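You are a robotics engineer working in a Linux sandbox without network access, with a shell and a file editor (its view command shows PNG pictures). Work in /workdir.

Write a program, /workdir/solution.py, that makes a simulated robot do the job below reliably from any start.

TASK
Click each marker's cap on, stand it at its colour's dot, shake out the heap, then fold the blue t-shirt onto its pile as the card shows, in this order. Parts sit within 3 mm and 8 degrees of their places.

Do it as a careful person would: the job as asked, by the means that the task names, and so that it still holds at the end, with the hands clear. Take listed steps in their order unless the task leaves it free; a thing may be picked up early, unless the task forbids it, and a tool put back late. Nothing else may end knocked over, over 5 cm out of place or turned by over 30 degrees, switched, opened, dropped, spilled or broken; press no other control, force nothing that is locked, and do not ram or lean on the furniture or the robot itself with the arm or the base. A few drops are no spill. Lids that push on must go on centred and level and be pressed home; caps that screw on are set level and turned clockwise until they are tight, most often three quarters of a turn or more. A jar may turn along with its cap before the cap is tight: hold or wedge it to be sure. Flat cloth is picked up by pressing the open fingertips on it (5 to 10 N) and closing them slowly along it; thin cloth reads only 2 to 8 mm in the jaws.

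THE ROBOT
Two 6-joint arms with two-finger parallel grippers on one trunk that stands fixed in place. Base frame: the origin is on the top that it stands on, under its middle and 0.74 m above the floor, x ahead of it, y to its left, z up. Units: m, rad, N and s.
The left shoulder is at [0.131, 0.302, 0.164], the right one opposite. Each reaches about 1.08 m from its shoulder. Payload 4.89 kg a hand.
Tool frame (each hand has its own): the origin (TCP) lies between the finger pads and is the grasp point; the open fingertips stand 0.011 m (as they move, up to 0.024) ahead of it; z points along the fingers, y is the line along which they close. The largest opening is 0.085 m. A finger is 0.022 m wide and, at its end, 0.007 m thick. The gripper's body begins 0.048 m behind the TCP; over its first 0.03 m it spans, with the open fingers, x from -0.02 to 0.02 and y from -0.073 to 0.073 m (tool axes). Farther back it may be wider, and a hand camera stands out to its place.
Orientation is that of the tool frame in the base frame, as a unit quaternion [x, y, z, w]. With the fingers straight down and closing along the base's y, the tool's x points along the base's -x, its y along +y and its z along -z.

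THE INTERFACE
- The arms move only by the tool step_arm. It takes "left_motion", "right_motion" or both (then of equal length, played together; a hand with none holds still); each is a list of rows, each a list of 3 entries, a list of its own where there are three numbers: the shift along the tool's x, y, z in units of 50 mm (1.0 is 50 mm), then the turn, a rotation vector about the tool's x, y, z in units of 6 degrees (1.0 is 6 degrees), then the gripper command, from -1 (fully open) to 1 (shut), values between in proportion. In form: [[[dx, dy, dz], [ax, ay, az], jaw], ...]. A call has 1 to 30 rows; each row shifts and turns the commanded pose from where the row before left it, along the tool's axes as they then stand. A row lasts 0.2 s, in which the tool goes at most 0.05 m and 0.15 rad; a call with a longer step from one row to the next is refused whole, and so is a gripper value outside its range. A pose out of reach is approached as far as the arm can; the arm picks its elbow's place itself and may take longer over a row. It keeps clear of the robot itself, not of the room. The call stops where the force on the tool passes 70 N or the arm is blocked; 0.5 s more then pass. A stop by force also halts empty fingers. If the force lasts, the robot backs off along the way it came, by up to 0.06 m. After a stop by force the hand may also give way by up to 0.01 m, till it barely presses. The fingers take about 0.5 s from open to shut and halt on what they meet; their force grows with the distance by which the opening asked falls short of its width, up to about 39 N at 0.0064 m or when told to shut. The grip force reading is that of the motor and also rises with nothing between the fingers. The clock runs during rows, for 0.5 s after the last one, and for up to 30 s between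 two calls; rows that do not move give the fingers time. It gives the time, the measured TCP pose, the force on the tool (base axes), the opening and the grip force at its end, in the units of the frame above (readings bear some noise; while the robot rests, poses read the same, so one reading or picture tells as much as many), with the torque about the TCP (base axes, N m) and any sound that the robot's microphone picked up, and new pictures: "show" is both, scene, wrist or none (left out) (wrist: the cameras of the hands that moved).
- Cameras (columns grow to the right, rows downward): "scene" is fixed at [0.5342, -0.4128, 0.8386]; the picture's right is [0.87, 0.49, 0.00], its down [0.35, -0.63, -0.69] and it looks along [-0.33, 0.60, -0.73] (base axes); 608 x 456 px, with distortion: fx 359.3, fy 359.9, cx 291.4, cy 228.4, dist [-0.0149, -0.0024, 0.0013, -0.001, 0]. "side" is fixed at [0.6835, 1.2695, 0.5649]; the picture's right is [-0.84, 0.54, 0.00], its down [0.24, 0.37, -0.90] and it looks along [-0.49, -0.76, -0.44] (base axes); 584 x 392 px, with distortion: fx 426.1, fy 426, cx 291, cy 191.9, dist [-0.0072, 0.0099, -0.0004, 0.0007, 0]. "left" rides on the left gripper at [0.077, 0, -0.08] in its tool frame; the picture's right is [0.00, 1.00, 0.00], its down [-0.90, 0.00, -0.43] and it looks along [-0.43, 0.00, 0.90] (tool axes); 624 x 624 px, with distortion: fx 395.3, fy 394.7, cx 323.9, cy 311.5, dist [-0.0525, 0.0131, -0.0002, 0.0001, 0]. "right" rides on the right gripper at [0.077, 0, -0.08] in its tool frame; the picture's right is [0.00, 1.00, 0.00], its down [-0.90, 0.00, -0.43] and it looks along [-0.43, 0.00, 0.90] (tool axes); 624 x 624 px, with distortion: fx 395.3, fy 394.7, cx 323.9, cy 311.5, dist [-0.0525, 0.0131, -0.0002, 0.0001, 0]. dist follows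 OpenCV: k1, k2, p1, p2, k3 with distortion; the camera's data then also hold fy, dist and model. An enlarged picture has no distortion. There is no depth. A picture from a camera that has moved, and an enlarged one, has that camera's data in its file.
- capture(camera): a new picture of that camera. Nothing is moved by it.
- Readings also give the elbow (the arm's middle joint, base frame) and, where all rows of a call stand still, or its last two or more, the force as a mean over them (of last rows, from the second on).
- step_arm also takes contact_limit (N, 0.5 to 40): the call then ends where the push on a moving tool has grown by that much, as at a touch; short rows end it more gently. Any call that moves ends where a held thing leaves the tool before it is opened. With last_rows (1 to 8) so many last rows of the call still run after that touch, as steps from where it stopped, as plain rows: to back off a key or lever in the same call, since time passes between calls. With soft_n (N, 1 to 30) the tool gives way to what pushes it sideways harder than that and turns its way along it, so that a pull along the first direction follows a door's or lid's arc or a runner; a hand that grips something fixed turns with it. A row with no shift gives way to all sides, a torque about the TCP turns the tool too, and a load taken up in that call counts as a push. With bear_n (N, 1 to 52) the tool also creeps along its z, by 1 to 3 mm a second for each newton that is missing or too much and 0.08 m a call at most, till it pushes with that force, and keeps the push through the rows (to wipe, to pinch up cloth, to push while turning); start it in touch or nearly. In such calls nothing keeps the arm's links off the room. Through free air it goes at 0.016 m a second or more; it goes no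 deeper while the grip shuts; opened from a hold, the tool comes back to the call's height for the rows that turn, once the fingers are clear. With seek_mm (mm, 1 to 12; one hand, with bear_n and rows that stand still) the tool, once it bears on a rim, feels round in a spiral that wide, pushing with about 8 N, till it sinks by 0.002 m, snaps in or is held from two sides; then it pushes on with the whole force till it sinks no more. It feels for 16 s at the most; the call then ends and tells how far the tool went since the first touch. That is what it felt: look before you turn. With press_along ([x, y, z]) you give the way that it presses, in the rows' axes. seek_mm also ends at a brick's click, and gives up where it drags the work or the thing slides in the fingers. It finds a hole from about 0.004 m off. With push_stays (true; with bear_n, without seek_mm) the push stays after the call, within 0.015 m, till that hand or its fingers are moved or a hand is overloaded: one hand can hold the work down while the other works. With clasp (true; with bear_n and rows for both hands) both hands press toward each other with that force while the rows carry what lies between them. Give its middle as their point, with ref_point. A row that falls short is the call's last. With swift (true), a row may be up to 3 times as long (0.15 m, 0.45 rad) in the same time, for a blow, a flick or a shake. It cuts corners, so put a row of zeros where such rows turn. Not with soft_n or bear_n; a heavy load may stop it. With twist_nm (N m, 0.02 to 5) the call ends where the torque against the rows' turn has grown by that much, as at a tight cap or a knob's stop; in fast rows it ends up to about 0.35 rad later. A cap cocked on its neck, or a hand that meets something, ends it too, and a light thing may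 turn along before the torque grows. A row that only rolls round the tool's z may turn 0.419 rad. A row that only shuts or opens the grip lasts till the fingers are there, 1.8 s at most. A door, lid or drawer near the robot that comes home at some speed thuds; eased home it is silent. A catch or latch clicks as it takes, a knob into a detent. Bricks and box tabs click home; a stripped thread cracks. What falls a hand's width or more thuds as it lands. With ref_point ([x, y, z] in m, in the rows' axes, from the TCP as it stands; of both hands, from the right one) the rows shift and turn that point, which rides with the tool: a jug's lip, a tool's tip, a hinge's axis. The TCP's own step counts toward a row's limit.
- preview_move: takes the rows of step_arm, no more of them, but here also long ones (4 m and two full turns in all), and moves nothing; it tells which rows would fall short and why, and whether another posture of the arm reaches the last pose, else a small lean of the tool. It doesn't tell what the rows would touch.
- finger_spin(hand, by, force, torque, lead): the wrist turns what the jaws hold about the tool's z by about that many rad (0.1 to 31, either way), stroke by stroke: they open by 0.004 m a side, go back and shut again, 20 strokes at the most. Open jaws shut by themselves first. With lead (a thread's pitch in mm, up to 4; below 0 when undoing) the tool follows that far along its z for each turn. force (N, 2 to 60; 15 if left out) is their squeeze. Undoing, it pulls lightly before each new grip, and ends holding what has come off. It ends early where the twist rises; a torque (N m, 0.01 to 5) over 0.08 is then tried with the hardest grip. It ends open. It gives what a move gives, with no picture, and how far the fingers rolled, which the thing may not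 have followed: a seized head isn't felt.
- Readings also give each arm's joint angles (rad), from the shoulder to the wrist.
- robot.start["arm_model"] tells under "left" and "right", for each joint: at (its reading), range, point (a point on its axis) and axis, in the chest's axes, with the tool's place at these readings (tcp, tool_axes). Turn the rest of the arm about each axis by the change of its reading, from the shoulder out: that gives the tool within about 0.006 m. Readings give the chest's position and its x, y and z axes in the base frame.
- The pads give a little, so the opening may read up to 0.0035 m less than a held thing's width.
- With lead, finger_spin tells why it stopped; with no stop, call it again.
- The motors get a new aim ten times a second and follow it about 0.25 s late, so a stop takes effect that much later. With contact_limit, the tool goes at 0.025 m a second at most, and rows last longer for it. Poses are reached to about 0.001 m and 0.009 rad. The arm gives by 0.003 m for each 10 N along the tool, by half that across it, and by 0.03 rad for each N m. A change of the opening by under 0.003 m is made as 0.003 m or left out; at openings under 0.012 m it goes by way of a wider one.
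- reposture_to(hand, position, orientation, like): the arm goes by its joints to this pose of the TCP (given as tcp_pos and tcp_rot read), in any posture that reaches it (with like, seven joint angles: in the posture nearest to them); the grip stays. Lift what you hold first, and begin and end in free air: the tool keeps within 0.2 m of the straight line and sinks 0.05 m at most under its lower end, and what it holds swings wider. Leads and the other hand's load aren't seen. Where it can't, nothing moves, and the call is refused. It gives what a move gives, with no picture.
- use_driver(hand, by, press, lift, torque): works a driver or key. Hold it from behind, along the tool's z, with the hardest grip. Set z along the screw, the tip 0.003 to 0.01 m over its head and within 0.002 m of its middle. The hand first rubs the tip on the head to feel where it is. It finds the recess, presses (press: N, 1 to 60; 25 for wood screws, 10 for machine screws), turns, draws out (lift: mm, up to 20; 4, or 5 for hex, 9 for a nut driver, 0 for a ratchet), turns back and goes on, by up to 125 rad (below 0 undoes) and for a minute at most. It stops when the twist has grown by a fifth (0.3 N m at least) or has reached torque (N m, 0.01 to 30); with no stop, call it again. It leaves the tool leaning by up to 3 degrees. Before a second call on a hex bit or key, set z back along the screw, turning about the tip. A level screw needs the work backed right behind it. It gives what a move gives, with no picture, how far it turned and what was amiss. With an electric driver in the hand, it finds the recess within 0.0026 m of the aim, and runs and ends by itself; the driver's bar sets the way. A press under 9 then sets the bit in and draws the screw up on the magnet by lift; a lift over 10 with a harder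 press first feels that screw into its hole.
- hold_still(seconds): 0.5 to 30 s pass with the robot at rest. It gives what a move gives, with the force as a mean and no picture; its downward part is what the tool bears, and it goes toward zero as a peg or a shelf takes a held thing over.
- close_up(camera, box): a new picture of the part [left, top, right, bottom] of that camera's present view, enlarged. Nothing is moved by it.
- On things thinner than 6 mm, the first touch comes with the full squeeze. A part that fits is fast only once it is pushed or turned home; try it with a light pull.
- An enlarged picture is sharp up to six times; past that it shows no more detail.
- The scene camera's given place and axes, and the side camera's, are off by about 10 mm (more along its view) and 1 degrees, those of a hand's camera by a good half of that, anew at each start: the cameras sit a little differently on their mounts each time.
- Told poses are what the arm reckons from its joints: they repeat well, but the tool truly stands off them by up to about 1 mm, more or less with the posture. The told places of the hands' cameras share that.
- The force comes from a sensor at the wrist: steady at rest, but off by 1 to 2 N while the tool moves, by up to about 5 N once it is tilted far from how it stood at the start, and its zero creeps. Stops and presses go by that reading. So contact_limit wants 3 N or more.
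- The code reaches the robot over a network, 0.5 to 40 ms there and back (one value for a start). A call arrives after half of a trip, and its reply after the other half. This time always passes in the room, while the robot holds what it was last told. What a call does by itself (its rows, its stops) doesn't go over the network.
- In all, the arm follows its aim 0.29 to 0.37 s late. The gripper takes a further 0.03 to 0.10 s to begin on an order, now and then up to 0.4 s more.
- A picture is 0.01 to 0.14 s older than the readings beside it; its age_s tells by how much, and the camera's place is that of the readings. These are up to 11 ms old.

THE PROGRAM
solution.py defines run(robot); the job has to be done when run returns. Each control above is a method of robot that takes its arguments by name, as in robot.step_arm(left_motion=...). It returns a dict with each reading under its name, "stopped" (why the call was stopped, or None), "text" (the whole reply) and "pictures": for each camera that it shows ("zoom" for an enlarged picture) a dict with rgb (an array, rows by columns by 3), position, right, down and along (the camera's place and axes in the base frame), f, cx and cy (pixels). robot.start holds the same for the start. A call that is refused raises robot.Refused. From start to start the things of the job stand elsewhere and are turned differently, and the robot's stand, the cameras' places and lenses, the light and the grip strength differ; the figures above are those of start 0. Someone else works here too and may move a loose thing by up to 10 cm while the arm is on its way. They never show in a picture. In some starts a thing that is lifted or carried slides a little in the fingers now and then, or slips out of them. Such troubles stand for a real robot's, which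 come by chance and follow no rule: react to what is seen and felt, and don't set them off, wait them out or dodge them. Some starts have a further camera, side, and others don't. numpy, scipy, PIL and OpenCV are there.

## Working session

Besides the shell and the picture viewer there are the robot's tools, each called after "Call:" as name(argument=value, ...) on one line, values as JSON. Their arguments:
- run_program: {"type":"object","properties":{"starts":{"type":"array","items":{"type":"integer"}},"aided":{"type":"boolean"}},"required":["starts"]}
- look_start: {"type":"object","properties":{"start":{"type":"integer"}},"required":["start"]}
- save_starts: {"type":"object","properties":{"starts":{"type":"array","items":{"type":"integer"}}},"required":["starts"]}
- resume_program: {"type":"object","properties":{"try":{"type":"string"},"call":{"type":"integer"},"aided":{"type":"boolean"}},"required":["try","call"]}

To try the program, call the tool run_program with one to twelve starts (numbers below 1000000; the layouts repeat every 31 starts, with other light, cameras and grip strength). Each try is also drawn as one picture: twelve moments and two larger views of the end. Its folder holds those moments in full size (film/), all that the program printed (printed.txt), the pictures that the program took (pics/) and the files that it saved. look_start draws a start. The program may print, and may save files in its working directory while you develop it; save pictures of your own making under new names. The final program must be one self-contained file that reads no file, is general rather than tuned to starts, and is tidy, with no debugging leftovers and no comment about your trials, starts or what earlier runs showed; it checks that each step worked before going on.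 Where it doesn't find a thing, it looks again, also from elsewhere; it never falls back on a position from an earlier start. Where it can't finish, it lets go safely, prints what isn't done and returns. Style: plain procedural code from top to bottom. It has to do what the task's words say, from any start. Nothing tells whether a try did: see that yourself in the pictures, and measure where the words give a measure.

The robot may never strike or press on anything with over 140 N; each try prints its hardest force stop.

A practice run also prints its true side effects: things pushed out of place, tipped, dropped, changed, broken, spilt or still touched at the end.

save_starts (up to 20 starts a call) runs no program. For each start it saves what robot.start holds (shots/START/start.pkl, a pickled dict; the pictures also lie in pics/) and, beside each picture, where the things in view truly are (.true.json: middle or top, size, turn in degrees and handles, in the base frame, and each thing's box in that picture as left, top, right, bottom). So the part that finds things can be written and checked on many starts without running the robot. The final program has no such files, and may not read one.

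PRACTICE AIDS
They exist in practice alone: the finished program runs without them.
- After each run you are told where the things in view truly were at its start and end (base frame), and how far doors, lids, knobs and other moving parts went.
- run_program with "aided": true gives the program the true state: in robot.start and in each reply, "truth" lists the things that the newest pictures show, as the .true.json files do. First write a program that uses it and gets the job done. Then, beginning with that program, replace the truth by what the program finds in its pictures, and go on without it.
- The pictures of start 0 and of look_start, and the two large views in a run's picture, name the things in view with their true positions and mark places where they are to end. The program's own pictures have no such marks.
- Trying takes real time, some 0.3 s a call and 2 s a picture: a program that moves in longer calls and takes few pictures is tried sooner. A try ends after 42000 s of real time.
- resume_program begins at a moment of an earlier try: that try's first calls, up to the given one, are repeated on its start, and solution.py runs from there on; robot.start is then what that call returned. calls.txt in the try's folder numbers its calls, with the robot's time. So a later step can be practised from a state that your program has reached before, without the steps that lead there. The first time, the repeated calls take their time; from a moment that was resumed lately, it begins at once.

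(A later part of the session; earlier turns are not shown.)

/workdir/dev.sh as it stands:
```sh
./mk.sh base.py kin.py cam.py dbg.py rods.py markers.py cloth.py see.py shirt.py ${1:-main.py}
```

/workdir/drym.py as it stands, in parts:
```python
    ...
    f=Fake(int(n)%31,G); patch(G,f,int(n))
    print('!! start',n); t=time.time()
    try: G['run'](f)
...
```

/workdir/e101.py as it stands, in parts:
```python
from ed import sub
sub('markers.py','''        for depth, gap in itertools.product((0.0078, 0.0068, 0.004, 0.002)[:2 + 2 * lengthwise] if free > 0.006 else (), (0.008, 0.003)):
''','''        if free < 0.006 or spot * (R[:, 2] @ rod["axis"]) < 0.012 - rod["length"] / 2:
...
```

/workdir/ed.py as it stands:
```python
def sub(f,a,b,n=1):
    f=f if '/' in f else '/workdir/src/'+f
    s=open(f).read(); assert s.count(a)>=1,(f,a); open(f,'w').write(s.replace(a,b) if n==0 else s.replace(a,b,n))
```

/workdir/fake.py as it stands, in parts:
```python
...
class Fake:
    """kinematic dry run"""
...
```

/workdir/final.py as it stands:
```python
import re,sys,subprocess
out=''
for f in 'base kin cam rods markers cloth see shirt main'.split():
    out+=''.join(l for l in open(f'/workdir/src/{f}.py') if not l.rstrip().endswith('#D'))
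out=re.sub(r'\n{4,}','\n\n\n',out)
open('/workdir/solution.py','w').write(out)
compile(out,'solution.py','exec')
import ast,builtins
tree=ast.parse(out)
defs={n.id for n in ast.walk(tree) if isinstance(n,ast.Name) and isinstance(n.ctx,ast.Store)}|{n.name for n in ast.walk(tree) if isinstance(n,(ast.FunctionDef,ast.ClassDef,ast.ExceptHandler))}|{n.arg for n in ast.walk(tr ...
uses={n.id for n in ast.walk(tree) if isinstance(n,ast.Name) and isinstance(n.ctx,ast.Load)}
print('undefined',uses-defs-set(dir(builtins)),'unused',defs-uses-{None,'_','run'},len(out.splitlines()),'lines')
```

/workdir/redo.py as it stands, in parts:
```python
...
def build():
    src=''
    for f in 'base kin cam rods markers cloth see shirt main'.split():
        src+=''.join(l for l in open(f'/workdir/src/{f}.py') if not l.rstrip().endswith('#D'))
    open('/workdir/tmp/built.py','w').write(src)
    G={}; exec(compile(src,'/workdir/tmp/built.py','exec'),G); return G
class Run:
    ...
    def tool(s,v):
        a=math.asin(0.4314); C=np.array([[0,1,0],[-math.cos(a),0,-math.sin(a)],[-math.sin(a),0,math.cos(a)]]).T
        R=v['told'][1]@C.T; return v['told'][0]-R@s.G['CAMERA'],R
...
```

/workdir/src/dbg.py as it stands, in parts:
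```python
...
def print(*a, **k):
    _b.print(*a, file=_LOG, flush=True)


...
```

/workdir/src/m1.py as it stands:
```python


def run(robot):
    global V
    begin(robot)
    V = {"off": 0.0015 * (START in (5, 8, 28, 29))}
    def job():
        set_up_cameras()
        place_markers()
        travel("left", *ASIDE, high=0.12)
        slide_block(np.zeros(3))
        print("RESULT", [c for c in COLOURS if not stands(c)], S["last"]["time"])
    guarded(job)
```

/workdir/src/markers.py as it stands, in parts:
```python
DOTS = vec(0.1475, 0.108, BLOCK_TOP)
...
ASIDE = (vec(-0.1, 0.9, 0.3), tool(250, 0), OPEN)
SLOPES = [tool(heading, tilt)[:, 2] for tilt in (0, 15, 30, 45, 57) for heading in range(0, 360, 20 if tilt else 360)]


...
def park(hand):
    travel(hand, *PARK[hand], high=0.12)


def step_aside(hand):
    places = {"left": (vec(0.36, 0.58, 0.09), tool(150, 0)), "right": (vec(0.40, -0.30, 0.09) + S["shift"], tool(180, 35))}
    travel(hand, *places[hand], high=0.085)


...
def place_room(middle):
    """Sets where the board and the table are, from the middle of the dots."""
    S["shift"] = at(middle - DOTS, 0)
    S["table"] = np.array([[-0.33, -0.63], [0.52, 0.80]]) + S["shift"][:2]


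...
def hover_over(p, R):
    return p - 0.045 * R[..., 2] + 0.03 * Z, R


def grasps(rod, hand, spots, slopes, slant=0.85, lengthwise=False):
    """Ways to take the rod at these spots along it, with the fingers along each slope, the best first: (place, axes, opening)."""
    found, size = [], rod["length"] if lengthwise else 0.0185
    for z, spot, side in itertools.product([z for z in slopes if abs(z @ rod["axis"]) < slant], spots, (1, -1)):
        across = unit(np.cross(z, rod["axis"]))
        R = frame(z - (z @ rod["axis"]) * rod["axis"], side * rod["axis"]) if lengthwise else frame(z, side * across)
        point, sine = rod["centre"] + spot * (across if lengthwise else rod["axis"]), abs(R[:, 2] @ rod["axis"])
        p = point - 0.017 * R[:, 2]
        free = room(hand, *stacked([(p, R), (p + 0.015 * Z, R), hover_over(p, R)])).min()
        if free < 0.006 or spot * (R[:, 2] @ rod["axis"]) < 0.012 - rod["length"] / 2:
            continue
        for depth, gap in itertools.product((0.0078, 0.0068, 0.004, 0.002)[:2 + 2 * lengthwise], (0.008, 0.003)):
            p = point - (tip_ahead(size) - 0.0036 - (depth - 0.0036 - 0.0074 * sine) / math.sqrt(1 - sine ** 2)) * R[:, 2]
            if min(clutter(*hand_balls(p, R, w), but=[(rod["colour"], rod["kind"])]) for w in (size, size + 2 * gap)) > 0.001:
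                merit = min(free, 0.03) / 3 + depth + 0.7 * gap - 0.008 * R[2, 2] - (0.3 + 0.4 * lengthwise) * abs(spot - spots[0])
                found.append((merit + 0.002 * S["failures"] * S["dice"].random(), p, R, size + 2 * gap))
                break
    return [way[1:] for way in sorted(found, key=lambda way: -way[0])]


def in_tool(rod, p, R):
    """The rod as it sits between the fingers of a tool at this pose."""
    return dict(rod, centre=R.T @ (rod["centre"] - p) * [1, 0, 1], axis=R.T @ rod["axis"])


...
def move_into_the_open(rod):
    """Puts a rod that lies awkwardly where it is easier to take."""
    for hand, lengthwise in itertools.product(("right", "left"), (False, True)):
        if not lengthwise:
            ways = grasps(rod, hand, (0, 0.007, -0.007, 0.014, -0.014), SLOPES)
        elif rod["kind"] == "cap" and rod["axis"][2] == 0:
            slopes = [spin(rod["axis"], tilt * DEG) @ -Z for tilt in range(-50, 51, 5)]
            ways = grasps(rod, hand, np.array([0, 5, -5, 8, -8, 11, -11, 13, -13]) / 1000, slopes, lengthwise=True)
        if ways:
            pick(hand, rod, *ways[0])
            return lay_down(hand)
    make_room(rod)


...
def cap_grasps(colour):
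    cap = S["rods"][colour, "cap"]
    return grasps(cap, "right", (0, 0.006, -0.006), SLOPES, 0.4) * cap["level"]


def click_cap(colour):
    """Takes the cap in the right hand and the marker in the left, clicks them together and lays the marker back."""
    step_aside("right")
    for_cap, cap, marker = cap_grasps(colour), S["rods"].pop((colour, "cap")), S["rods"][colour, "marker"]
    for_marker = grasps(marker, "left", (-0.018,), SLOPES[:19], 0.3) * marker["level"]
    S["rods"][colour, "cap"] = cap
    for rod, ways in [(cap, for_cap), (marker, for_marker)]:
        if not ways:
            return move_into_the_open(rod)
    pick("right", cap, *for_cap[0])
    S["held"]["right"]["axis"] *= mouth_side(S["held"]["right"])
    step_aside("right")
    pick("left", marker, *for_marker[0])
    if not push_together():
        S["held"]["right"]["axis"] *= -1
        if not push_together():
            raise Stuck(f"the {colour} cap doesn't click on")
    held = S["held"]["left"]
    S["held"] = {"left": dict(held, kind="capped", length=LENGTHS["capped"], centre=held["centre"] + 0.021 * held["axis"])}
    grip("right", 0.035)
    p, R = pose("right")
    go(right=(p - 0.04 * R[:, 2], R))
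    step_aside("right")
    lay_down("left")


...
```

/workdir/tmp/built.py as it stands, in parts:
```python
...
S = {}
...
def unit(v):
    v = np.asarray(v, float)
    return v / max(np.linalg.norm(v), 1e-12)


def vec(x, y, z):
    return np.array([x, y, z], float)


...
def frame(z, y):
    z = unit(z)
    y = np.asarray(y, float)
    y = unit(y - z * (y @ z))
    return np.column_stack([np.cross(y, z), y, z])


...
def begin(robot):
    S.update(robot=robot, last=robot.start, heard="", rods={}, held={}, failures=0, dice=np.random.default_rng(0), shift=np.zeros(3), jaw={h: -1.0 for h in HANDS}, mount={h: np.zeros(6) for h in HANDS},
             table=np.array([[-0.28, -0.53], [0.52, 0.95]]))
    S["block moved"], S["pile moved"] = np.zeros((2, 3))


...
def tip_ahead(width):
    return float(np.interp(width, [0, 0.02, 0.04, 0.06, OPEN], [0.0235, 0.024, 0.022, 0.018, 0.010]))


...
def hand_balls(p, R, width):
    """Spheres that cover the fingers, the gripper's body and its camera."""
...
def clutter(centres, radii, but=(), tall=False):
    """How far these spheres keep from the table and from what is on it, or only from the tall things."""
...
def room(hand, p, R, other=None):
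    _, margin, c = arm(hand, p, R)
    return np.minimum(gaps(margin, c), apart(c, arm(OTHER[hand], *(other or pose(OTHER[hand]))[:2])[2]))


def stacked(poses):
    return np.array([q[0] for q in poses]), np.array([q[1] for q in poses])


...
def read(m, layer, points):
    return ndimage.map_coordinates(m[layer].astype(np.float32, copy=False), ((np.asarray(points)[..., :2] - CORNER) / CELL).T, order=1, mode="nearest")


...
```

```bash
cd /workdir && cat > e102.py <<'EOF'
from ed import sub
s=open('src/markers.py').read()
a=s.index('def grasps('); b=s.index('def in_tool(')
sub('markers.py',s[a:b],'''def grasps(rod, hand, spots, slopes, slant=0.85, depths=(0.0078, 0.0068), lengthwise=False):
    """Ways to take the rod at these spots along it, with the fingers along each slope and so deep past its axis, the best first: (place, axes, opening)."""
    found, size = [], rod["length"] if lengthwise else 0.0185
    for z, side in itertools.product([z for z in slopes if abs(z @ rod["axis"]) < slant], (1, -1)):
        across, aslant = unit(np.cross(z, rod["axis"])), z @ rod["axis"]
        R = frame(z, side * (rod["axis"] if lengthwise else across))
        points = rod["centre"] + np.outer(spots, across if lengthwise else rod["axis"])
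        poses = [(q, R) for p in points - 0.017 * z for q in (p, p + 0.015 * Z, hover_over(p, R)[0])]
        for spot, point, free in zip(spots, points, room(hand, *stacked(poses)).reshape(-1, 3).min(1)):
            for depth, gap in itertools.product(depths if free > max(0.006 - 0.0006 * S["failures"], 0.002) else (), (0.008, 0.003)):
                past = 0.0036 + (depth - 0.0036 - 0.0074 * abs(aslant)) / math.sqrt(1 - aslant ** 2)
                p, overlaps = point - (tip_ahead(size) - past) * z, (rod["length"] / 2 - 0.011) * abs(aslant) + spot * aslant + past > 0
                if overlaps and min(clutter(*hand_balls(p, R, w), but=[(rod["colour"], rod["kind"])]) for w in (size, size + 2 * gap)) > 0.001:
                    merit = min(free, 0.03) / 3 + depth + 0.7 * gap - 0.008 * z[2] - (0.3 + 0.4 * lengthwise) * abs(spot - spots[0])
                    found.append((merit + 0.002 * S["failures"] * S["dice"].random(), p, R, size + 2 * gap))
                    break
    return [way[1:] for way in sorted(found, key=lambda way: -way[0])]


''')
sub('markers.py','''            ways = grasps(rod, hand, (0, 0.007, -0.007, 0.014, -0.014), SLOPES)
''','''            ways = grasps(rod, hand, np.array([0, 4, -4, 7, -7, 10, -10, 14, -14]) / 1000, slopes_of(range(8, 57, 8), 12), depths=(0.0078, 0.0068, 0.0055, 0.0045))
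''')
sub('markers.py','''slopes, lengthwise=True)''','''slopes, depths=(0.0078, 0.0068, 0.004, 0.002), lengthwise=True)''')
sub('markers.py','''SLOPES = [tool(heading, tilt)[:, 2] for tilt in (0, 15, 30, 45, 57) for heading in range(0, 360, 20 if tilt else 360)]
''','')
sub('markers.py','''def grasps(''','''def slopes_of(tilts, every=20):
    """Directions for the fingers: straight down, and with each tilt toward all sides."""
    return [-Z] + [tool(heading, tilt)[:, 2] for tilt in tilts for heading in range(0, 360, every)]


def grasps(''')
sub('markers.py','''(0, 0.006, -0.006), SLOPES, 0.4)''','''(0, 0.006, -0.006), slopes_of((15, 30, 45, 57)), 0.4)''')
sub('markers.py','''SLOPES[:19]''','''slopes_of([15])''')
EOF
python e102.py; grep -n SLOPES src/{markers,rods,shirt,cloth,see,dbg,main}.py
cat > t102.py <<'EOF'
from redo import *
import itertools,time
np.set_printoptions(precision=3,suppress=True,linewidth=200)
G=build(); globals().update({k:v for k,v in G.items() if k[0]!='_'}); f=Fake(25,G); begin(f)
place_room(DOTS+[0,-0.1,0]); park('left'); park('right'); step_aside('left'); step_aside('right')
def pick(hand,rod,p,R,w):
    tip=p+R[:,2]*tip_ahead(0.0185)
    print('   ',hand,'z',R[:,2],'w',w,'aslant',round(R[:,2]@rod['axis'],2),'tip along',round((tip-rod['centre'])@rod['axis'],4),'tip z',tip[2].round(4),'room',room(hand,*stacked([(p,R),(p+0.015*Z,R),hover_over(p,R)]))); raise Done
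def mr(rod): print('    none'); raise Done
G.update(pick=pick,make_room=mr)
rng=np.random.default_rng(0)
for c,a in [((0.155,-0.34,0.009),(-0.852,0.524,0)),((0.156,-0.338,0.014),(-0.85,0.527,0)),((0.148,-0.336,0.009),(-0.89,0.454,0))]:
  for k in range(4):
    S['failures']=[0,0,1,4][k]
    rod=dict(colour='purple',kind='cap',length=0.042,centre=vec(*c)+rng.normal(size=3)*[1,1,0]*0.001*(k>0),axis=unit(a),level=True); S['rods']={('purple','cap'):rod}
    t=time.time()
    try: G['move_into_the_open'](rod)
    except Done: pass
    print(rod['centre'],S['failures'],round(time.time()-t,1))
EOF
python t102.py
```

```text
    none
[ 0.155 -0.34   0.009] 0 1.9
    none
[ 0.155 -0.341  0.009] 0 1.7
    none
[ 0.156 -0.339  0.009] 1 1.8
    none
[ 0.154 -0.341  0.009] 4 1.7
    right z [-0.629  0.134 -0.766] w 0.0345 aslant 0.6 tip along -0.008 tip z 0.0115 room [0.016 0.012 0.011]
[ 0.156 -0.338  0.014] 0 0.8
    right z [-0.629  0.134 -0.766] w 0.0345 aslant 0.6 tip along -0.008 tip z 0.0115 room [0.015 0.011 0.01 ]
[ 0.155 -0.339  0.014] 0 0.8
    right z [-0.629  0.134 -0.766] w 0.0345 aslant 0.6 tip along -0.012 tip z 0.0115 room [0.016 0.016 0.015]
[ 0.156 -0.337  0.014] 1 0.8
    right z [-0.53   0.    -0.848] w 0.0345 aslant 0.45 tip along -0.0119 tip z 0.0101 room [0.017 0.012 0.016]
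[ 0.157 -0.339  0.014] 4 0.9
    none
[ 0.148 -0.336  0.009] 0 1.6
    none
[ 0.147 -0.336  0.009] 0 1.6
    none
[ 0.147 -0.336  0.009] 1 1.6
    right z [-0.629  0.134 -0.766] w 0.0245 aslant 0.62 tip along -0.0077 tip z 0.0099 room [0.012 0.006 0.006]
[ 0.149 -0.336  0.009] 4 0.8
```

```bash
cd /workdir && cat src/rods.py
```

```text
LENGTHS = {"cap": 0.042, "marker": 0.100, "capped": 0.142}
RADIUS = 0.0091
COMPASS = np.array([flat(k * math.pi / 12)[:2] for k in range(24)]).T


def ends(rod):
    return rod["centre"] - rod["axis"] * rod["length"] / 2, rod["centre"] + rod["axis"] * rod["length"] / 2


def outline_miss(v, blob, a, b):
    """By how many pixels the patch reaches past the outline of a rod from a to b, in each direction."""
    axis = unit(b - a)
    miss = (blob @ COMPASS).max(0) - (project(v, np.vstack([ring(a, axis, RADIUS), ring(b, axis, RADIUS)])) @ COMPASS).max(0)
    return miss - 0.8 * np.clip(miss.mean(), -2.0, 0.5)


def fit_rod(sights, middle, axis, length):
    """The lying or standing rod whose outline best matches the patches in these views, and the miss that is left, in metres."""
    def rod(x):
        return {"centre": x[:3], "axis": spin(Z, x[3]) @ axis, "length": x[4] if axis[2] == 0 else length}

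    def misses(x):
        return np.concatenate([outline_miss(v, blob, *ends(rod(x))) * np.linalg.norm(middle - v["place"]) / v["lens"][0, 0] for v, blob in sights])

    fit = least_squares(misses, np.r_[middle, 0, length], x_scale=[0.01, 0.01, 0.01, 0.3, 0.01], max_nfev=25)
    return dict(rod(fit.x), miss=np.sqrt(np.mean(fit.fun ** 2)))


def hull_of(pixels):
    return cv2.convexHull(pixels.astype(np.int32))[:, 0].astype(float)


def hulls(v, colour):
    """The outlines of the patches of that colour; also of close pairs of them, since glare may split a patch."""
    whole = [hull_of(b) for b in blobs(v, colour) if b.min() > 1 and b.max() < len(v["rgb"]) - 2]
    pairs = [(a, b, hull_of(np.vstack([a, b]))) for a, b in itertools.combinations(whole, 2)]
    return whole + [pair[2] for pair in pairs if np.dot([cv2.contourArea(np.float32(h)) for h in pair], [1, 1, -0.65]) > 0]


def guess(v, hull, z):
    points = on_level(v, hull, z)
    (x, y), sides, angle = cv2.minAreaRect((points[:, :2] * 1000).astype(np.float32))
    return vec(x, y, z * 1000) / 1000, flat((angle + 90 * (sides[1] > sides[0])) * DEG), max(sides) / 1000, min(sides) / 1000


def find_rods(views, colours):
    """Caps, markers and capped markers that lie about, by colour and kind; a marker's axis points to its tip."""
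    rods = {}
    for colour, level in itertools.product(colours, (0.018, 0.056)):
        seen = [(v, h, *guess(v, h, level)) for v in views for h in hulls(v, colour)]
        seen = [s for s in seen if 0.016 < s[4] < 0.18 and 0.012 < s[5] < 0.04]
        for first, second in itertools.combinations(seen, 2):
            middle, axis, length = first[2:5]
            if unit(middle - first[0]["place"]) @ unit(middle - second[0]["place"]) > 0.98:
                continue
            if np.linalg.norm(middle - second[2]) > 0.025 or abs(length - second[4]) > 0.04:
                continue
            tries = [(middle, axis, length - 0.004)] + [(middle + 0.012 * Z, -Z, LENGTHS["cap"])] * (length < 0.06)
            rod = min((fit_rod([first[:2], second[:2]], *t) for t in tries), key=lambda r: r["miss"] + 0.1 * max(0, 0.036 - r["length"]))
            kind, floor = min(LENGTHS, key=lambda k: abs(LENGTHS[k] - rod["length"])), floor_under(rod["centre"])
            raised = rod["centre"][2] - floor - (rod["length"] / 2 if rod["axis"][2] else 0.008 if kind == "marker" else 0.009)
            rod["miss"] += 0.1 * abs(LENGTHS[kind] - rod["length"]) + 0.0007 * (floor > 0.03) + 0.05 * min(abs(raised), 0.008)
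            if rod["miss"] < rods.get((colour, kind), {"miss": 0.0022})["miss"] and -0.01 < raised < 0.022:
                rod.update(colour=colour, kind=kind, length=LENGTHS[kind], level=bool(abs(raised) < (0.004 if kind == "cap" else 0.007)))
                sight = first[0]["place"] + second[0]["place"] - 2 * rod["centre"]
                rods[colour, kind] = dict(rod, centre=rod["centre"] - raised * rod["level"] * sight / sight[2])
    return {key: dict(rod, axis=rod["axis"] * tip_side(rod, views)) for key, rod in rods.items()}


def tip_side(rod, views):
    """1 if the rod's axis points to a marker's white neck, or to the seam between its faceted barrel and its round cap; else -1."""
    def likeness(v, way):
        if rod["kind"] == "marker":
            return (0.05 + np.hypot(*chroma(sample(v, rod["centre"] + np.linspace(0.054, 0.066, 7)[:, None] * way))).mean()) ** -3
        girdle = ring(rod["centre"] + 0.029 * way, way, RADIUS, 32)
        girdle = girdle[(girdle - girdle.mean(0)) @ unit(v["place"] - rod["centre"]) > 0.004]
        change = sum(np.sign(step) * np.log(sample(v, girdle + step / 1000 * way) + 20).sum(1) for step in (-7, -5, -3, 3, 5, 7))
        return np.abs(np.diff(change)).sum()

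    clear = [v for v in views if rod["kind"] != "cap" and tinted(sample(v, np.linspace(*ends(rod), 24)[3:-3]), rod["colour"]).mean() > 0.6]
    return max((1, -1), key=lambda side: sum([likeness(v, side * rod["axis"]) for v in clear], 0.001) * (3 + side * rod["axis"][1]))


def floor_under(p):
    return max([0.0] + [high[2] for low, high in boxes()[[0, 3, 4]] if (low[:2] - 0.002 < p[:2]).all() and (p[:2] < high[:2] + 0.002).all()])


def refit(v, rod):
    """The rod's place in one more view, or None if it isn't there."""
    def placed(x):
        return dict(rod, centre=rod["centre"] + at(x, 0), axis=spin(Z, x[2]) @ rod["axis"])

    scale, best = np.linalg.norm(rod["centre"] - v["place"]) / v["lens"][0, 0], (0.002 if rod["level"] else 0.003, None)
    for hull in hulls(v, rod["colour"]):
        offset = guess(v, hull, rod["centre"][2])[0] - rod["centre"]
        if np.linalg.norm(offset) < 0.02:
            fit = least_squares(lambda x: outline_miss(v, hull, *ends(placed(x))) * scale, at(offset, 0), x_scale=[0.01, 0.01, 0.3], max_nfev=25)
            unmoved = "miss" in rod and np.linalg.norm(fit.x * [1, 1, 0.02]) < 0.006
            best = min(best, (np.sqrt(np.mean(fit.fun ** 2)), rod if unmoved else placed(fit.x)), key=lambda b: b[0])
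    return best[1]
```

```bash
cd /workdir && cat > e103.py <<'EOF'
from ed import sub
sub('markers.py','''depths=(0.0078, 0.0068, 0.0055, 0.0045))''','''depths=(0.0078, 0.0068, 0.0055, 0.0043, 0.003))''')
sub('markers.py','''(rod["length"] / 2 - 0.011) * abs(aslant)''','''(rod["length"] / 2 - 0.010) * abs(aslant)''')
sub('markers.py','''- 0.008 * z[2] - (0.3''','''- 0.008 * z[2] - 0.015 * aslant ** 2 - (0.3''')
EOF
python e103.py; python t102.py
```

```text
    right z [-0.629  0.134 -0.766] w 0.0345 aslant 0.61 tip along -0.0057 tip z 0.0111 room [0.014 0.01  0.009]
[ 0.155 -0.34   0.009] 0 1.0
    right z [-0.629  0.134 -0.766] w 0.0345 aslant 0.61 tip along -0.0057 tip z 0.0111 room [0.014 0.01  0.009]
[ 0.155 -0.341  0.009] 0 1.0
    right z [-0.53   0.    -0.848] w 0.0245 aslant 0.45 tip along -0.0074 tip z 0.0097 room [0.014 0.008 0.013]
[ 0.156 -0.339  0.009] 1 1.0
    right z [-0.629  0.134 -0.766] w 0.0345 aslant 0.61 tip along -0.0057 tip z 0.0111 room [0.013 0.008 0.008]
[ 0.154 -0.341  0.009] 4 1.0
    right z [-0.629  0.134 -0.766] w 0.0345 aslant 0.6 tip along -0.008 tip z 0.0115 room [0.016 0.012 0.011]
[ 0.156 -0.338  0.014] 0 1.1
    right z [-0.53   0.    -0.848] w 0.0345 aslant 0.45 tip along -0.0119 tip z 0.0101 room [0.015 0.01  0.014]
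[ 0.155 -0.339  0.014] 0 1.1
    right z [-0.372 -0.165 -0.914] w 0.0245 aslant 0.23 tip along -0.0126 tip z 0.0084 room [0.007 0.006 0.011]
[ 0.156 -0.337  0.014] 1 1.1
    right z [-0.53   0.    -0.848] w 0.0345 aslant 0.45 tip along -0.0119 tip z 0.0101 room [0.017 0.012 0.016]
[ 0.157 -0.339  0.014] 4 1.3
    none
[ 0.148 -0.336  0.009] 0 2.2
    none
[ 0.147 -0.336  0.009] 0 2.2
    none
[ 0.147 -0.336  0.009] 1 2.2
    right z [-0.629  0.134 -0.766] w 0.0245 aslant 0.62 tip along -0.0078 tip z 0.01 room [0.012 0.006 0.006]
[ 0.149 -0.336  0.009] 4 1.1
```

```bash
cd /workdir && ./dev.sh m1.py; (python drym.py $(seq 0 15) > tmp/r1.txt 2>&1 & python drym.py $(seq 16 30) > tmp/r2.txt 2>&1; wait); cat tmp/r1.txt tmp/r2.txt | grep -E "^!!|Setback|Not done|drag|RESULT" | grep -v "'right': \[0.1[38], 0.\(13\|09\|08\|0[3-7]\)" | cut -c1-150 | paste -sd' ' | sed 's/!! start/\n/g'
```

```text
 0 RESULT [] 302.4 !! time 302.4 12 
 1 RESULT [] 324.6 !! time 324.6 10 
 2 RESULT [] 331.6 !! time 331.6 9 
 3 RESULT [] 353.9 !! time 353.9 10 
 4 RESULT [] 370.9 !! time 370.9 11 
 5 RESULT [] 316.7 !! time 316.7 13 
 6 RESULT [] 291.4 !! time 291.4 10 
 7 RESULT [] 295.6 !! time 295.6 10 
 8 RESULT [] 346.9 !! time 346.9 12 
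 9 RESULT [] 361.8 !! time 361.8 11 
 10 RESULT [] 326.6 !! time 326.6 9 
 11 RESULT [] 351.4 !! time 351.4 8 
 12 RESULT [] 331.6 !! time 331.6 11 
 13 RESULT [] 309.6 !! time 309.6 8 
 14 RESULT [] 325.5 !! time 325.5 9 
 15 RESULT [] 344.2 !! time 344.2 21 
 16 RESULT [] 337.8 !! time 337.8 17 
 17 RESULT [] 327.7 !! time 327.7 15 
 18 RESULT [] 337.8 !! time 337.8 10 
 19 RESULT [] 345.2 !! time 345.2 9 
 20 RESULT [] 283.0 !! time 283.0 9 
 21 RESULT [] 324.1 !! time 324.1 10 
 22 RESULT [] 362.3 !! time 362.3 10 
 23 RESULT [] 384.2 !! time 384.2 15 
 24 RESULT [] 323.0 !! time 323.0 11 
 25 RESULT [] 333.9 !! time 333.9 10 
 26 RESULT [] 365.3 !! time 365.3 11 
 27 RESULT [] 317.6 !! time 317.6 9 
 28 RESULT [] 322.9 !! time 322.9 12 
 29 RESULT [] 364.2 !! time 364.2 14 
 30 RESULT [] 312.1 !! time 312.1 16
```

Call:
run_program(starts=[304,366,397])

```text
start 304: the program ran to its end; ended at 542 s after 269 calls; force stops 0; side effects: none; picture: runs/088_start304/film.png
truly, at the start (base frame, m): red marker middle [0.34, -0.221, 0.017], turned 104.0 degrees; yellow marker middle [0.45, -0.221, 0.017], turned 104.0 degrees; green marker middle [0.285, -0.221, 0.017], turned 104.0 degrees; purple marker middle [0.395, -0.221, 0.017], turned 104.0 degrees; red marker cap middle [0.175, -0.143, 0.019], turned -168.0 degrees; yellow marker cap middle [0.111, -0.16, 0.019], turned 159.0 degrees; green marker cap middle [0.244, -0.24, 0.019], turned -137.0 degrees; purple marker cap middle [0.155, -0.34, 0.009], turned -123.0 degrees; blue t-shirt middle [0.058, 0.838, -0.005], its own corners (two of the hem, then the upper outer ends) [[0.047, 0.758, -0.038], [0.035, 0.835, -0.039], [0.157, 0.846, -0.039], [-0.02, 0.783, -0.037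]], the middle of its top edge [0.117, 0.925, -0.038], 18% lying open; folded blue t-shirt middle [0.35, -0.019, 0.04], turned 91.0 degrees; folded blue t-shirt middle [0.342, -0.024, 0.019], turned 89.0 degrees; class board middle [0.285, -0.102, 0.011], turned 90.0 degrees; marker block middle [0.127, 0.008, 0.029], turned 90.0 degrees
truly, at the end (base frame, m): red marker middle [0.119, -0.052, 0.083], turned -17.0 degrees; yellow marker middle [0.119, -0.011, 0.083], turned -29.0 degrees; green marker middle [0.119, 0.029, 0.083], turned -29.0 degrees; purple marker middle [0.119, 0.069, 0.083], turned 5.0 degrees; red marker cap middle [0.119, -0.052, 0.138], turned -93.0 degrees; yellow marker cap middle [0.119, -0.011, 0.138], turned -105.0 degrees; green marker cap middle [0.119, 0.029, 0.138], turned -121.0 degrees; purple marker cap middle [0.119, 0.069, 0.138], turned -30.0 degrees; blue t-shirt middle [0.058, 0.838, -0.005], its own corners (two of the hem, then the upper outer ends) [[0.047, 0.758, -0.038], [0.035, 0.835, -0.039], [0.157, 0.846, -0.039], [-0.02, 0.783, -0.037]], the middle of its top edge [0.117, 0.925, -0.038], 18% lying open; folded blue t-shirt middle [0.35, -0.019, 0.04], turned 91.0 degrees; folded blue t-shirt middle [0.342, -0.024, 0.019], turned 89.0 degrees; marker block middle [0.127, 0.008, 0.029], turned 90.0 degrees; class board middle [0.285, -0.102, 0.011], turned 90.0 degrees; rag middle [0.099, 1.064, -0.015], its own corners [[0.035, 1.041, -0.032], [0.099, 0.982, -0.021], [0.046, 1.025, 0.019], [0.112, 1.176, -0.039]], 21% lying open

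start 366: the program ran to its end; ended at 467 s after 251 calls; force stops 0; side effects: none; picture: runs/088_start366/film.png
truly, at the start (base frame, m): red marker middle [0.34, -0.221, 0.017], turned 104.0 degrees; yellow marker middle [0.45, -0.221, 0.017], turned 104.0 degrees; green marker middle [0.285, -0.221, 0.017], turned 104.0 degrees; purple marker middle [0.395, -0.221, 0.017], turned 104.0 degrees; red marker cap middle [0.175, -0.143, 0.019], turned -168.0 degrees; yellow marker cap middle [0.111, -0.16, 0.019], turned 159.0 degrees; green marker cap middle [0.244, -0.24, 0.019], turned -137.0 degrees; purple marker cap middle [0.155, -0.34, 0.009], turned -123.0 degrees; blue t-shirt middle [0.058, 0.838, -0.005], its own corners (two of the hem, then the upper outer ends) [[0.047, 0.758, -0.038], [0.035, 0.835, -0.039], [0.157, 0.846, -0.039], [-0.02, 0.783, -0.037]], the middle of its top edge [0.117, 0.925, -0.038], 18% lying open; folded blue t-shirt middle [0.35, -0.019, 0.04], turned 91.0 degrees; folded blue t-shirt middle [0.342, -0.024, 0.019], turned 89.0 degrees; class board middle [0.285, -0.102, 0.011], turned 90.0 degrees; marker block middle [0.127, 0.008, 0.029], turned 90.0 degrees
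truly, at the end (base frame, m): red marker middle [0.118, -0.052, 0.083], turned -32.0 degrees; yellow marker middle [0.119, -0.01, 0.083], turned -38.0 degrees; green marker middle [0.119, 0.028, 0.083], turned -43.0 degrees; purple marker middle [0.118, 0.069, 0.083], turned -2.0 degrees; red marker cap middle [0.118, -0.052, 0.138], turned -105.0 degrees; yellow marker cap middle [0.119, -0.01, 0.138], turned -109.0 degrees; green marker cap middle [0.119, 0.028, 0.138], turned 41.0 degrees; purple marker cap middle [0.118, 0.069, 0.138], turned -46.0 degrees; blue t-shirt middle [0.058, 0.838, -0.005], its own corners (two of the hem, then the upper outer ends) [[0.047, 0.758, -0.038], [0.035, 0.835, -0.039], [0.157, 0.846, -0.039], [-0.02, 0.783, -0.037]], the middle of its top edge [0.117, 0.925, -0.038], 18% lying open; folded blue t-shirt middle [0.35, -0.019, 0.04], turned 91.0 degrees; folded blue t-shirt middle [0.341, -0.023, 0.019], turned 88.0 degrees; marker block middle [0.127, 0.009, 0.029], turned 90.0 degrees; class board middle [0.285, -0.102, 0.011], turned 90.0 degrees; rag middle [0.099, 1.064, -0.015], its own corners [[0.035, 1.041, -0.032], [0.099, 0.982, -0.021], [0.046, 1.025, 0.019], [0.112, 1.176, -0.039]], 21% lying open

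start 397: the program ran to its end; ended at 507 s after 258 calls; force stops 0; side effects: none; picture: runs/088_start397/film.png
truly, at the start (base frame, m): red marker middle [0.34, -0.221, 0.017], turned 104.0 degrees; yellow marker middle [0.45, -0.221, 0.017], turned 104.0 degrees; green marker middle [0.285, -0.221, 0.017], turned 104.0 degrees; purple marker middle [0.395, -0.221, 0.017], turned 104.0 degrees; red marker cap middle [0.175, -0.143, 0.019], turned -168.0 degrees; yellow marker cap middle [0.111, -0.16, 0.019], turned 159.0 degrees; green marker cap middle [0.244, -0.24, 0.019], turned -137.0 degrees; purple marker cap middle [0.155, -0.34, 0.009], turned -123.0 degrees; blue t-shirt middle [0.058, 0.838, -0.005], its own corners (two of the hem, then the upper outer ends) [[0.047, 0.758, -0.038], [0.035, 0.835, -0.039], [0.157, 0.846, -0.039], [-0.02, 0.783, -0.037]], the middle of its top edge [0.117, 0.925, -0.038], 18% lying open; folded blue t-shirt middle [0.35, -0.019, 0.04], turned 91.0 degrees; folded blue t-shirt middle [0.342, -0.024, 0.019], turned 89.0 degrees; class board middle [0.285, -0.102, 0.011], turned 90.0 degrees
truly, at the end (base frame, m): red marker middle [0.119, -0.052, 0.083], turned -31.0 degrees; yellow marker middle [0.119, -0.011, 0.083], turned -25.0 degrees; green marker middle [0.119, 0.029, 0.083], turned -30.0 degrees; purple marker middle [0.118, 0.068, 0.083], turned 0.0 degrees; red marker cap middle [0.119, -0.052, 0.138], turned -105.0 degrees; yellow marker cap middle [0.119, -0.011, 0.138], turned -106.0 degrees; green marker cap middle [0.119, 0.029, 0.138], turned 61.0 degrees; purple marker cap middle [0.118, 0.068, 0.138], turned -61.0 degrees; blue t-shirt middle [0.058, 0.838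, -0.005], its own corners (two of the hem, then the upper outer ends) [[0.047, 0.758, -0.038], [0.035, 0.835, -0.039], [0.157, 0.846, -0.039], [-0.02, 0.783, -0.037]], the middle of its top edge [0.117, 0.925, -0.038], 18% lying open; folded blue t-shirt middle [0.35, -0.019, 0.04], turned 91.0 degrees; folded blue t-shirt middle [0.341, -0.023, 0.019], turned 88.0 degrees; marker block middle [0.127, 0.008, 0.029], turned 90.0 degrees; class board middle [0.285, -0.102, 0.011], turned 90.0 degrees; rag middle [0.099, 1.064, -0.015], its own corners [[0.035, 1.041, -0.032], [0.099, 0.982, -0.021], [0.046, 1.025, 0.019], [0.112, 1.176, -0.039]], 21% lying open
```

```bash
cd /workdir; for s in 304 366 397; do echo "=== $s"; grep -E "purple', 'cap'|purple cap |drag|Setback|RESULT|preview" runs/088_start$s/log.txt | cut -c1-210; done; python final.py; cp solution.py tmp/final_089.py
```

```text
=== 304
   ('purple', 'cap') [ 0.155 -0.34   0.009] [-0.847  0.532  0.   ] 0.0004 True
Setback: a cap or marker isn't in the fingers.
   ('purple', 'cap') [ 0.155 -0.34   0.009] [-0.844  0.536  0.   ] 0.0006 True
pick right purple cap moved [0. 0. 0.] z [-0.629  0.134 -0.766] x [ 0.583 -0.571 -0.578] 0.0345 341.4
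pick right purple cap moved [0.002 0.003 0.   ] z [ 0.  0. -1.] x [ 0.688 -0.725  0.   ] 0.0345 365.8
RESULT [] 542.0
=== 366
   ('purple', 'cap') [ 0.156 -0.338  0.013] [-0.849  0.529  0.   ] 0.0007 False
pick right purple cap moved [0. 0. 0.] z [-0.53   0.    -0.848] x [ 0.683 -0.592 -0.427] 0.0245 282.6
pick right purple cap moved [-0.     0.001  0.   ] z [ 0.  0. -1.] x [-0.697  0.717  0.   ] 0.0345 303.6
RESULT [] 466.9
=== 397
   ('purple', 'cap') [ 0.154 -0.339  0.009] [-0.85   0.527  0.   ] 0.0006 True
pick right purple cap moved [0. 0. 0.] z [-0.629  0.134 -0.766] x [ 0.589 -0.561 -0.582] 0.0245 317.5
pick right purple cap moved [0.002 0.001 0.   ] z [ 0.  0. -1.] x [-0.721  0.693  0.   ] 0.0345 338.8
RESULT [] 507.0
undefined set() unused set() 1869 lines
```

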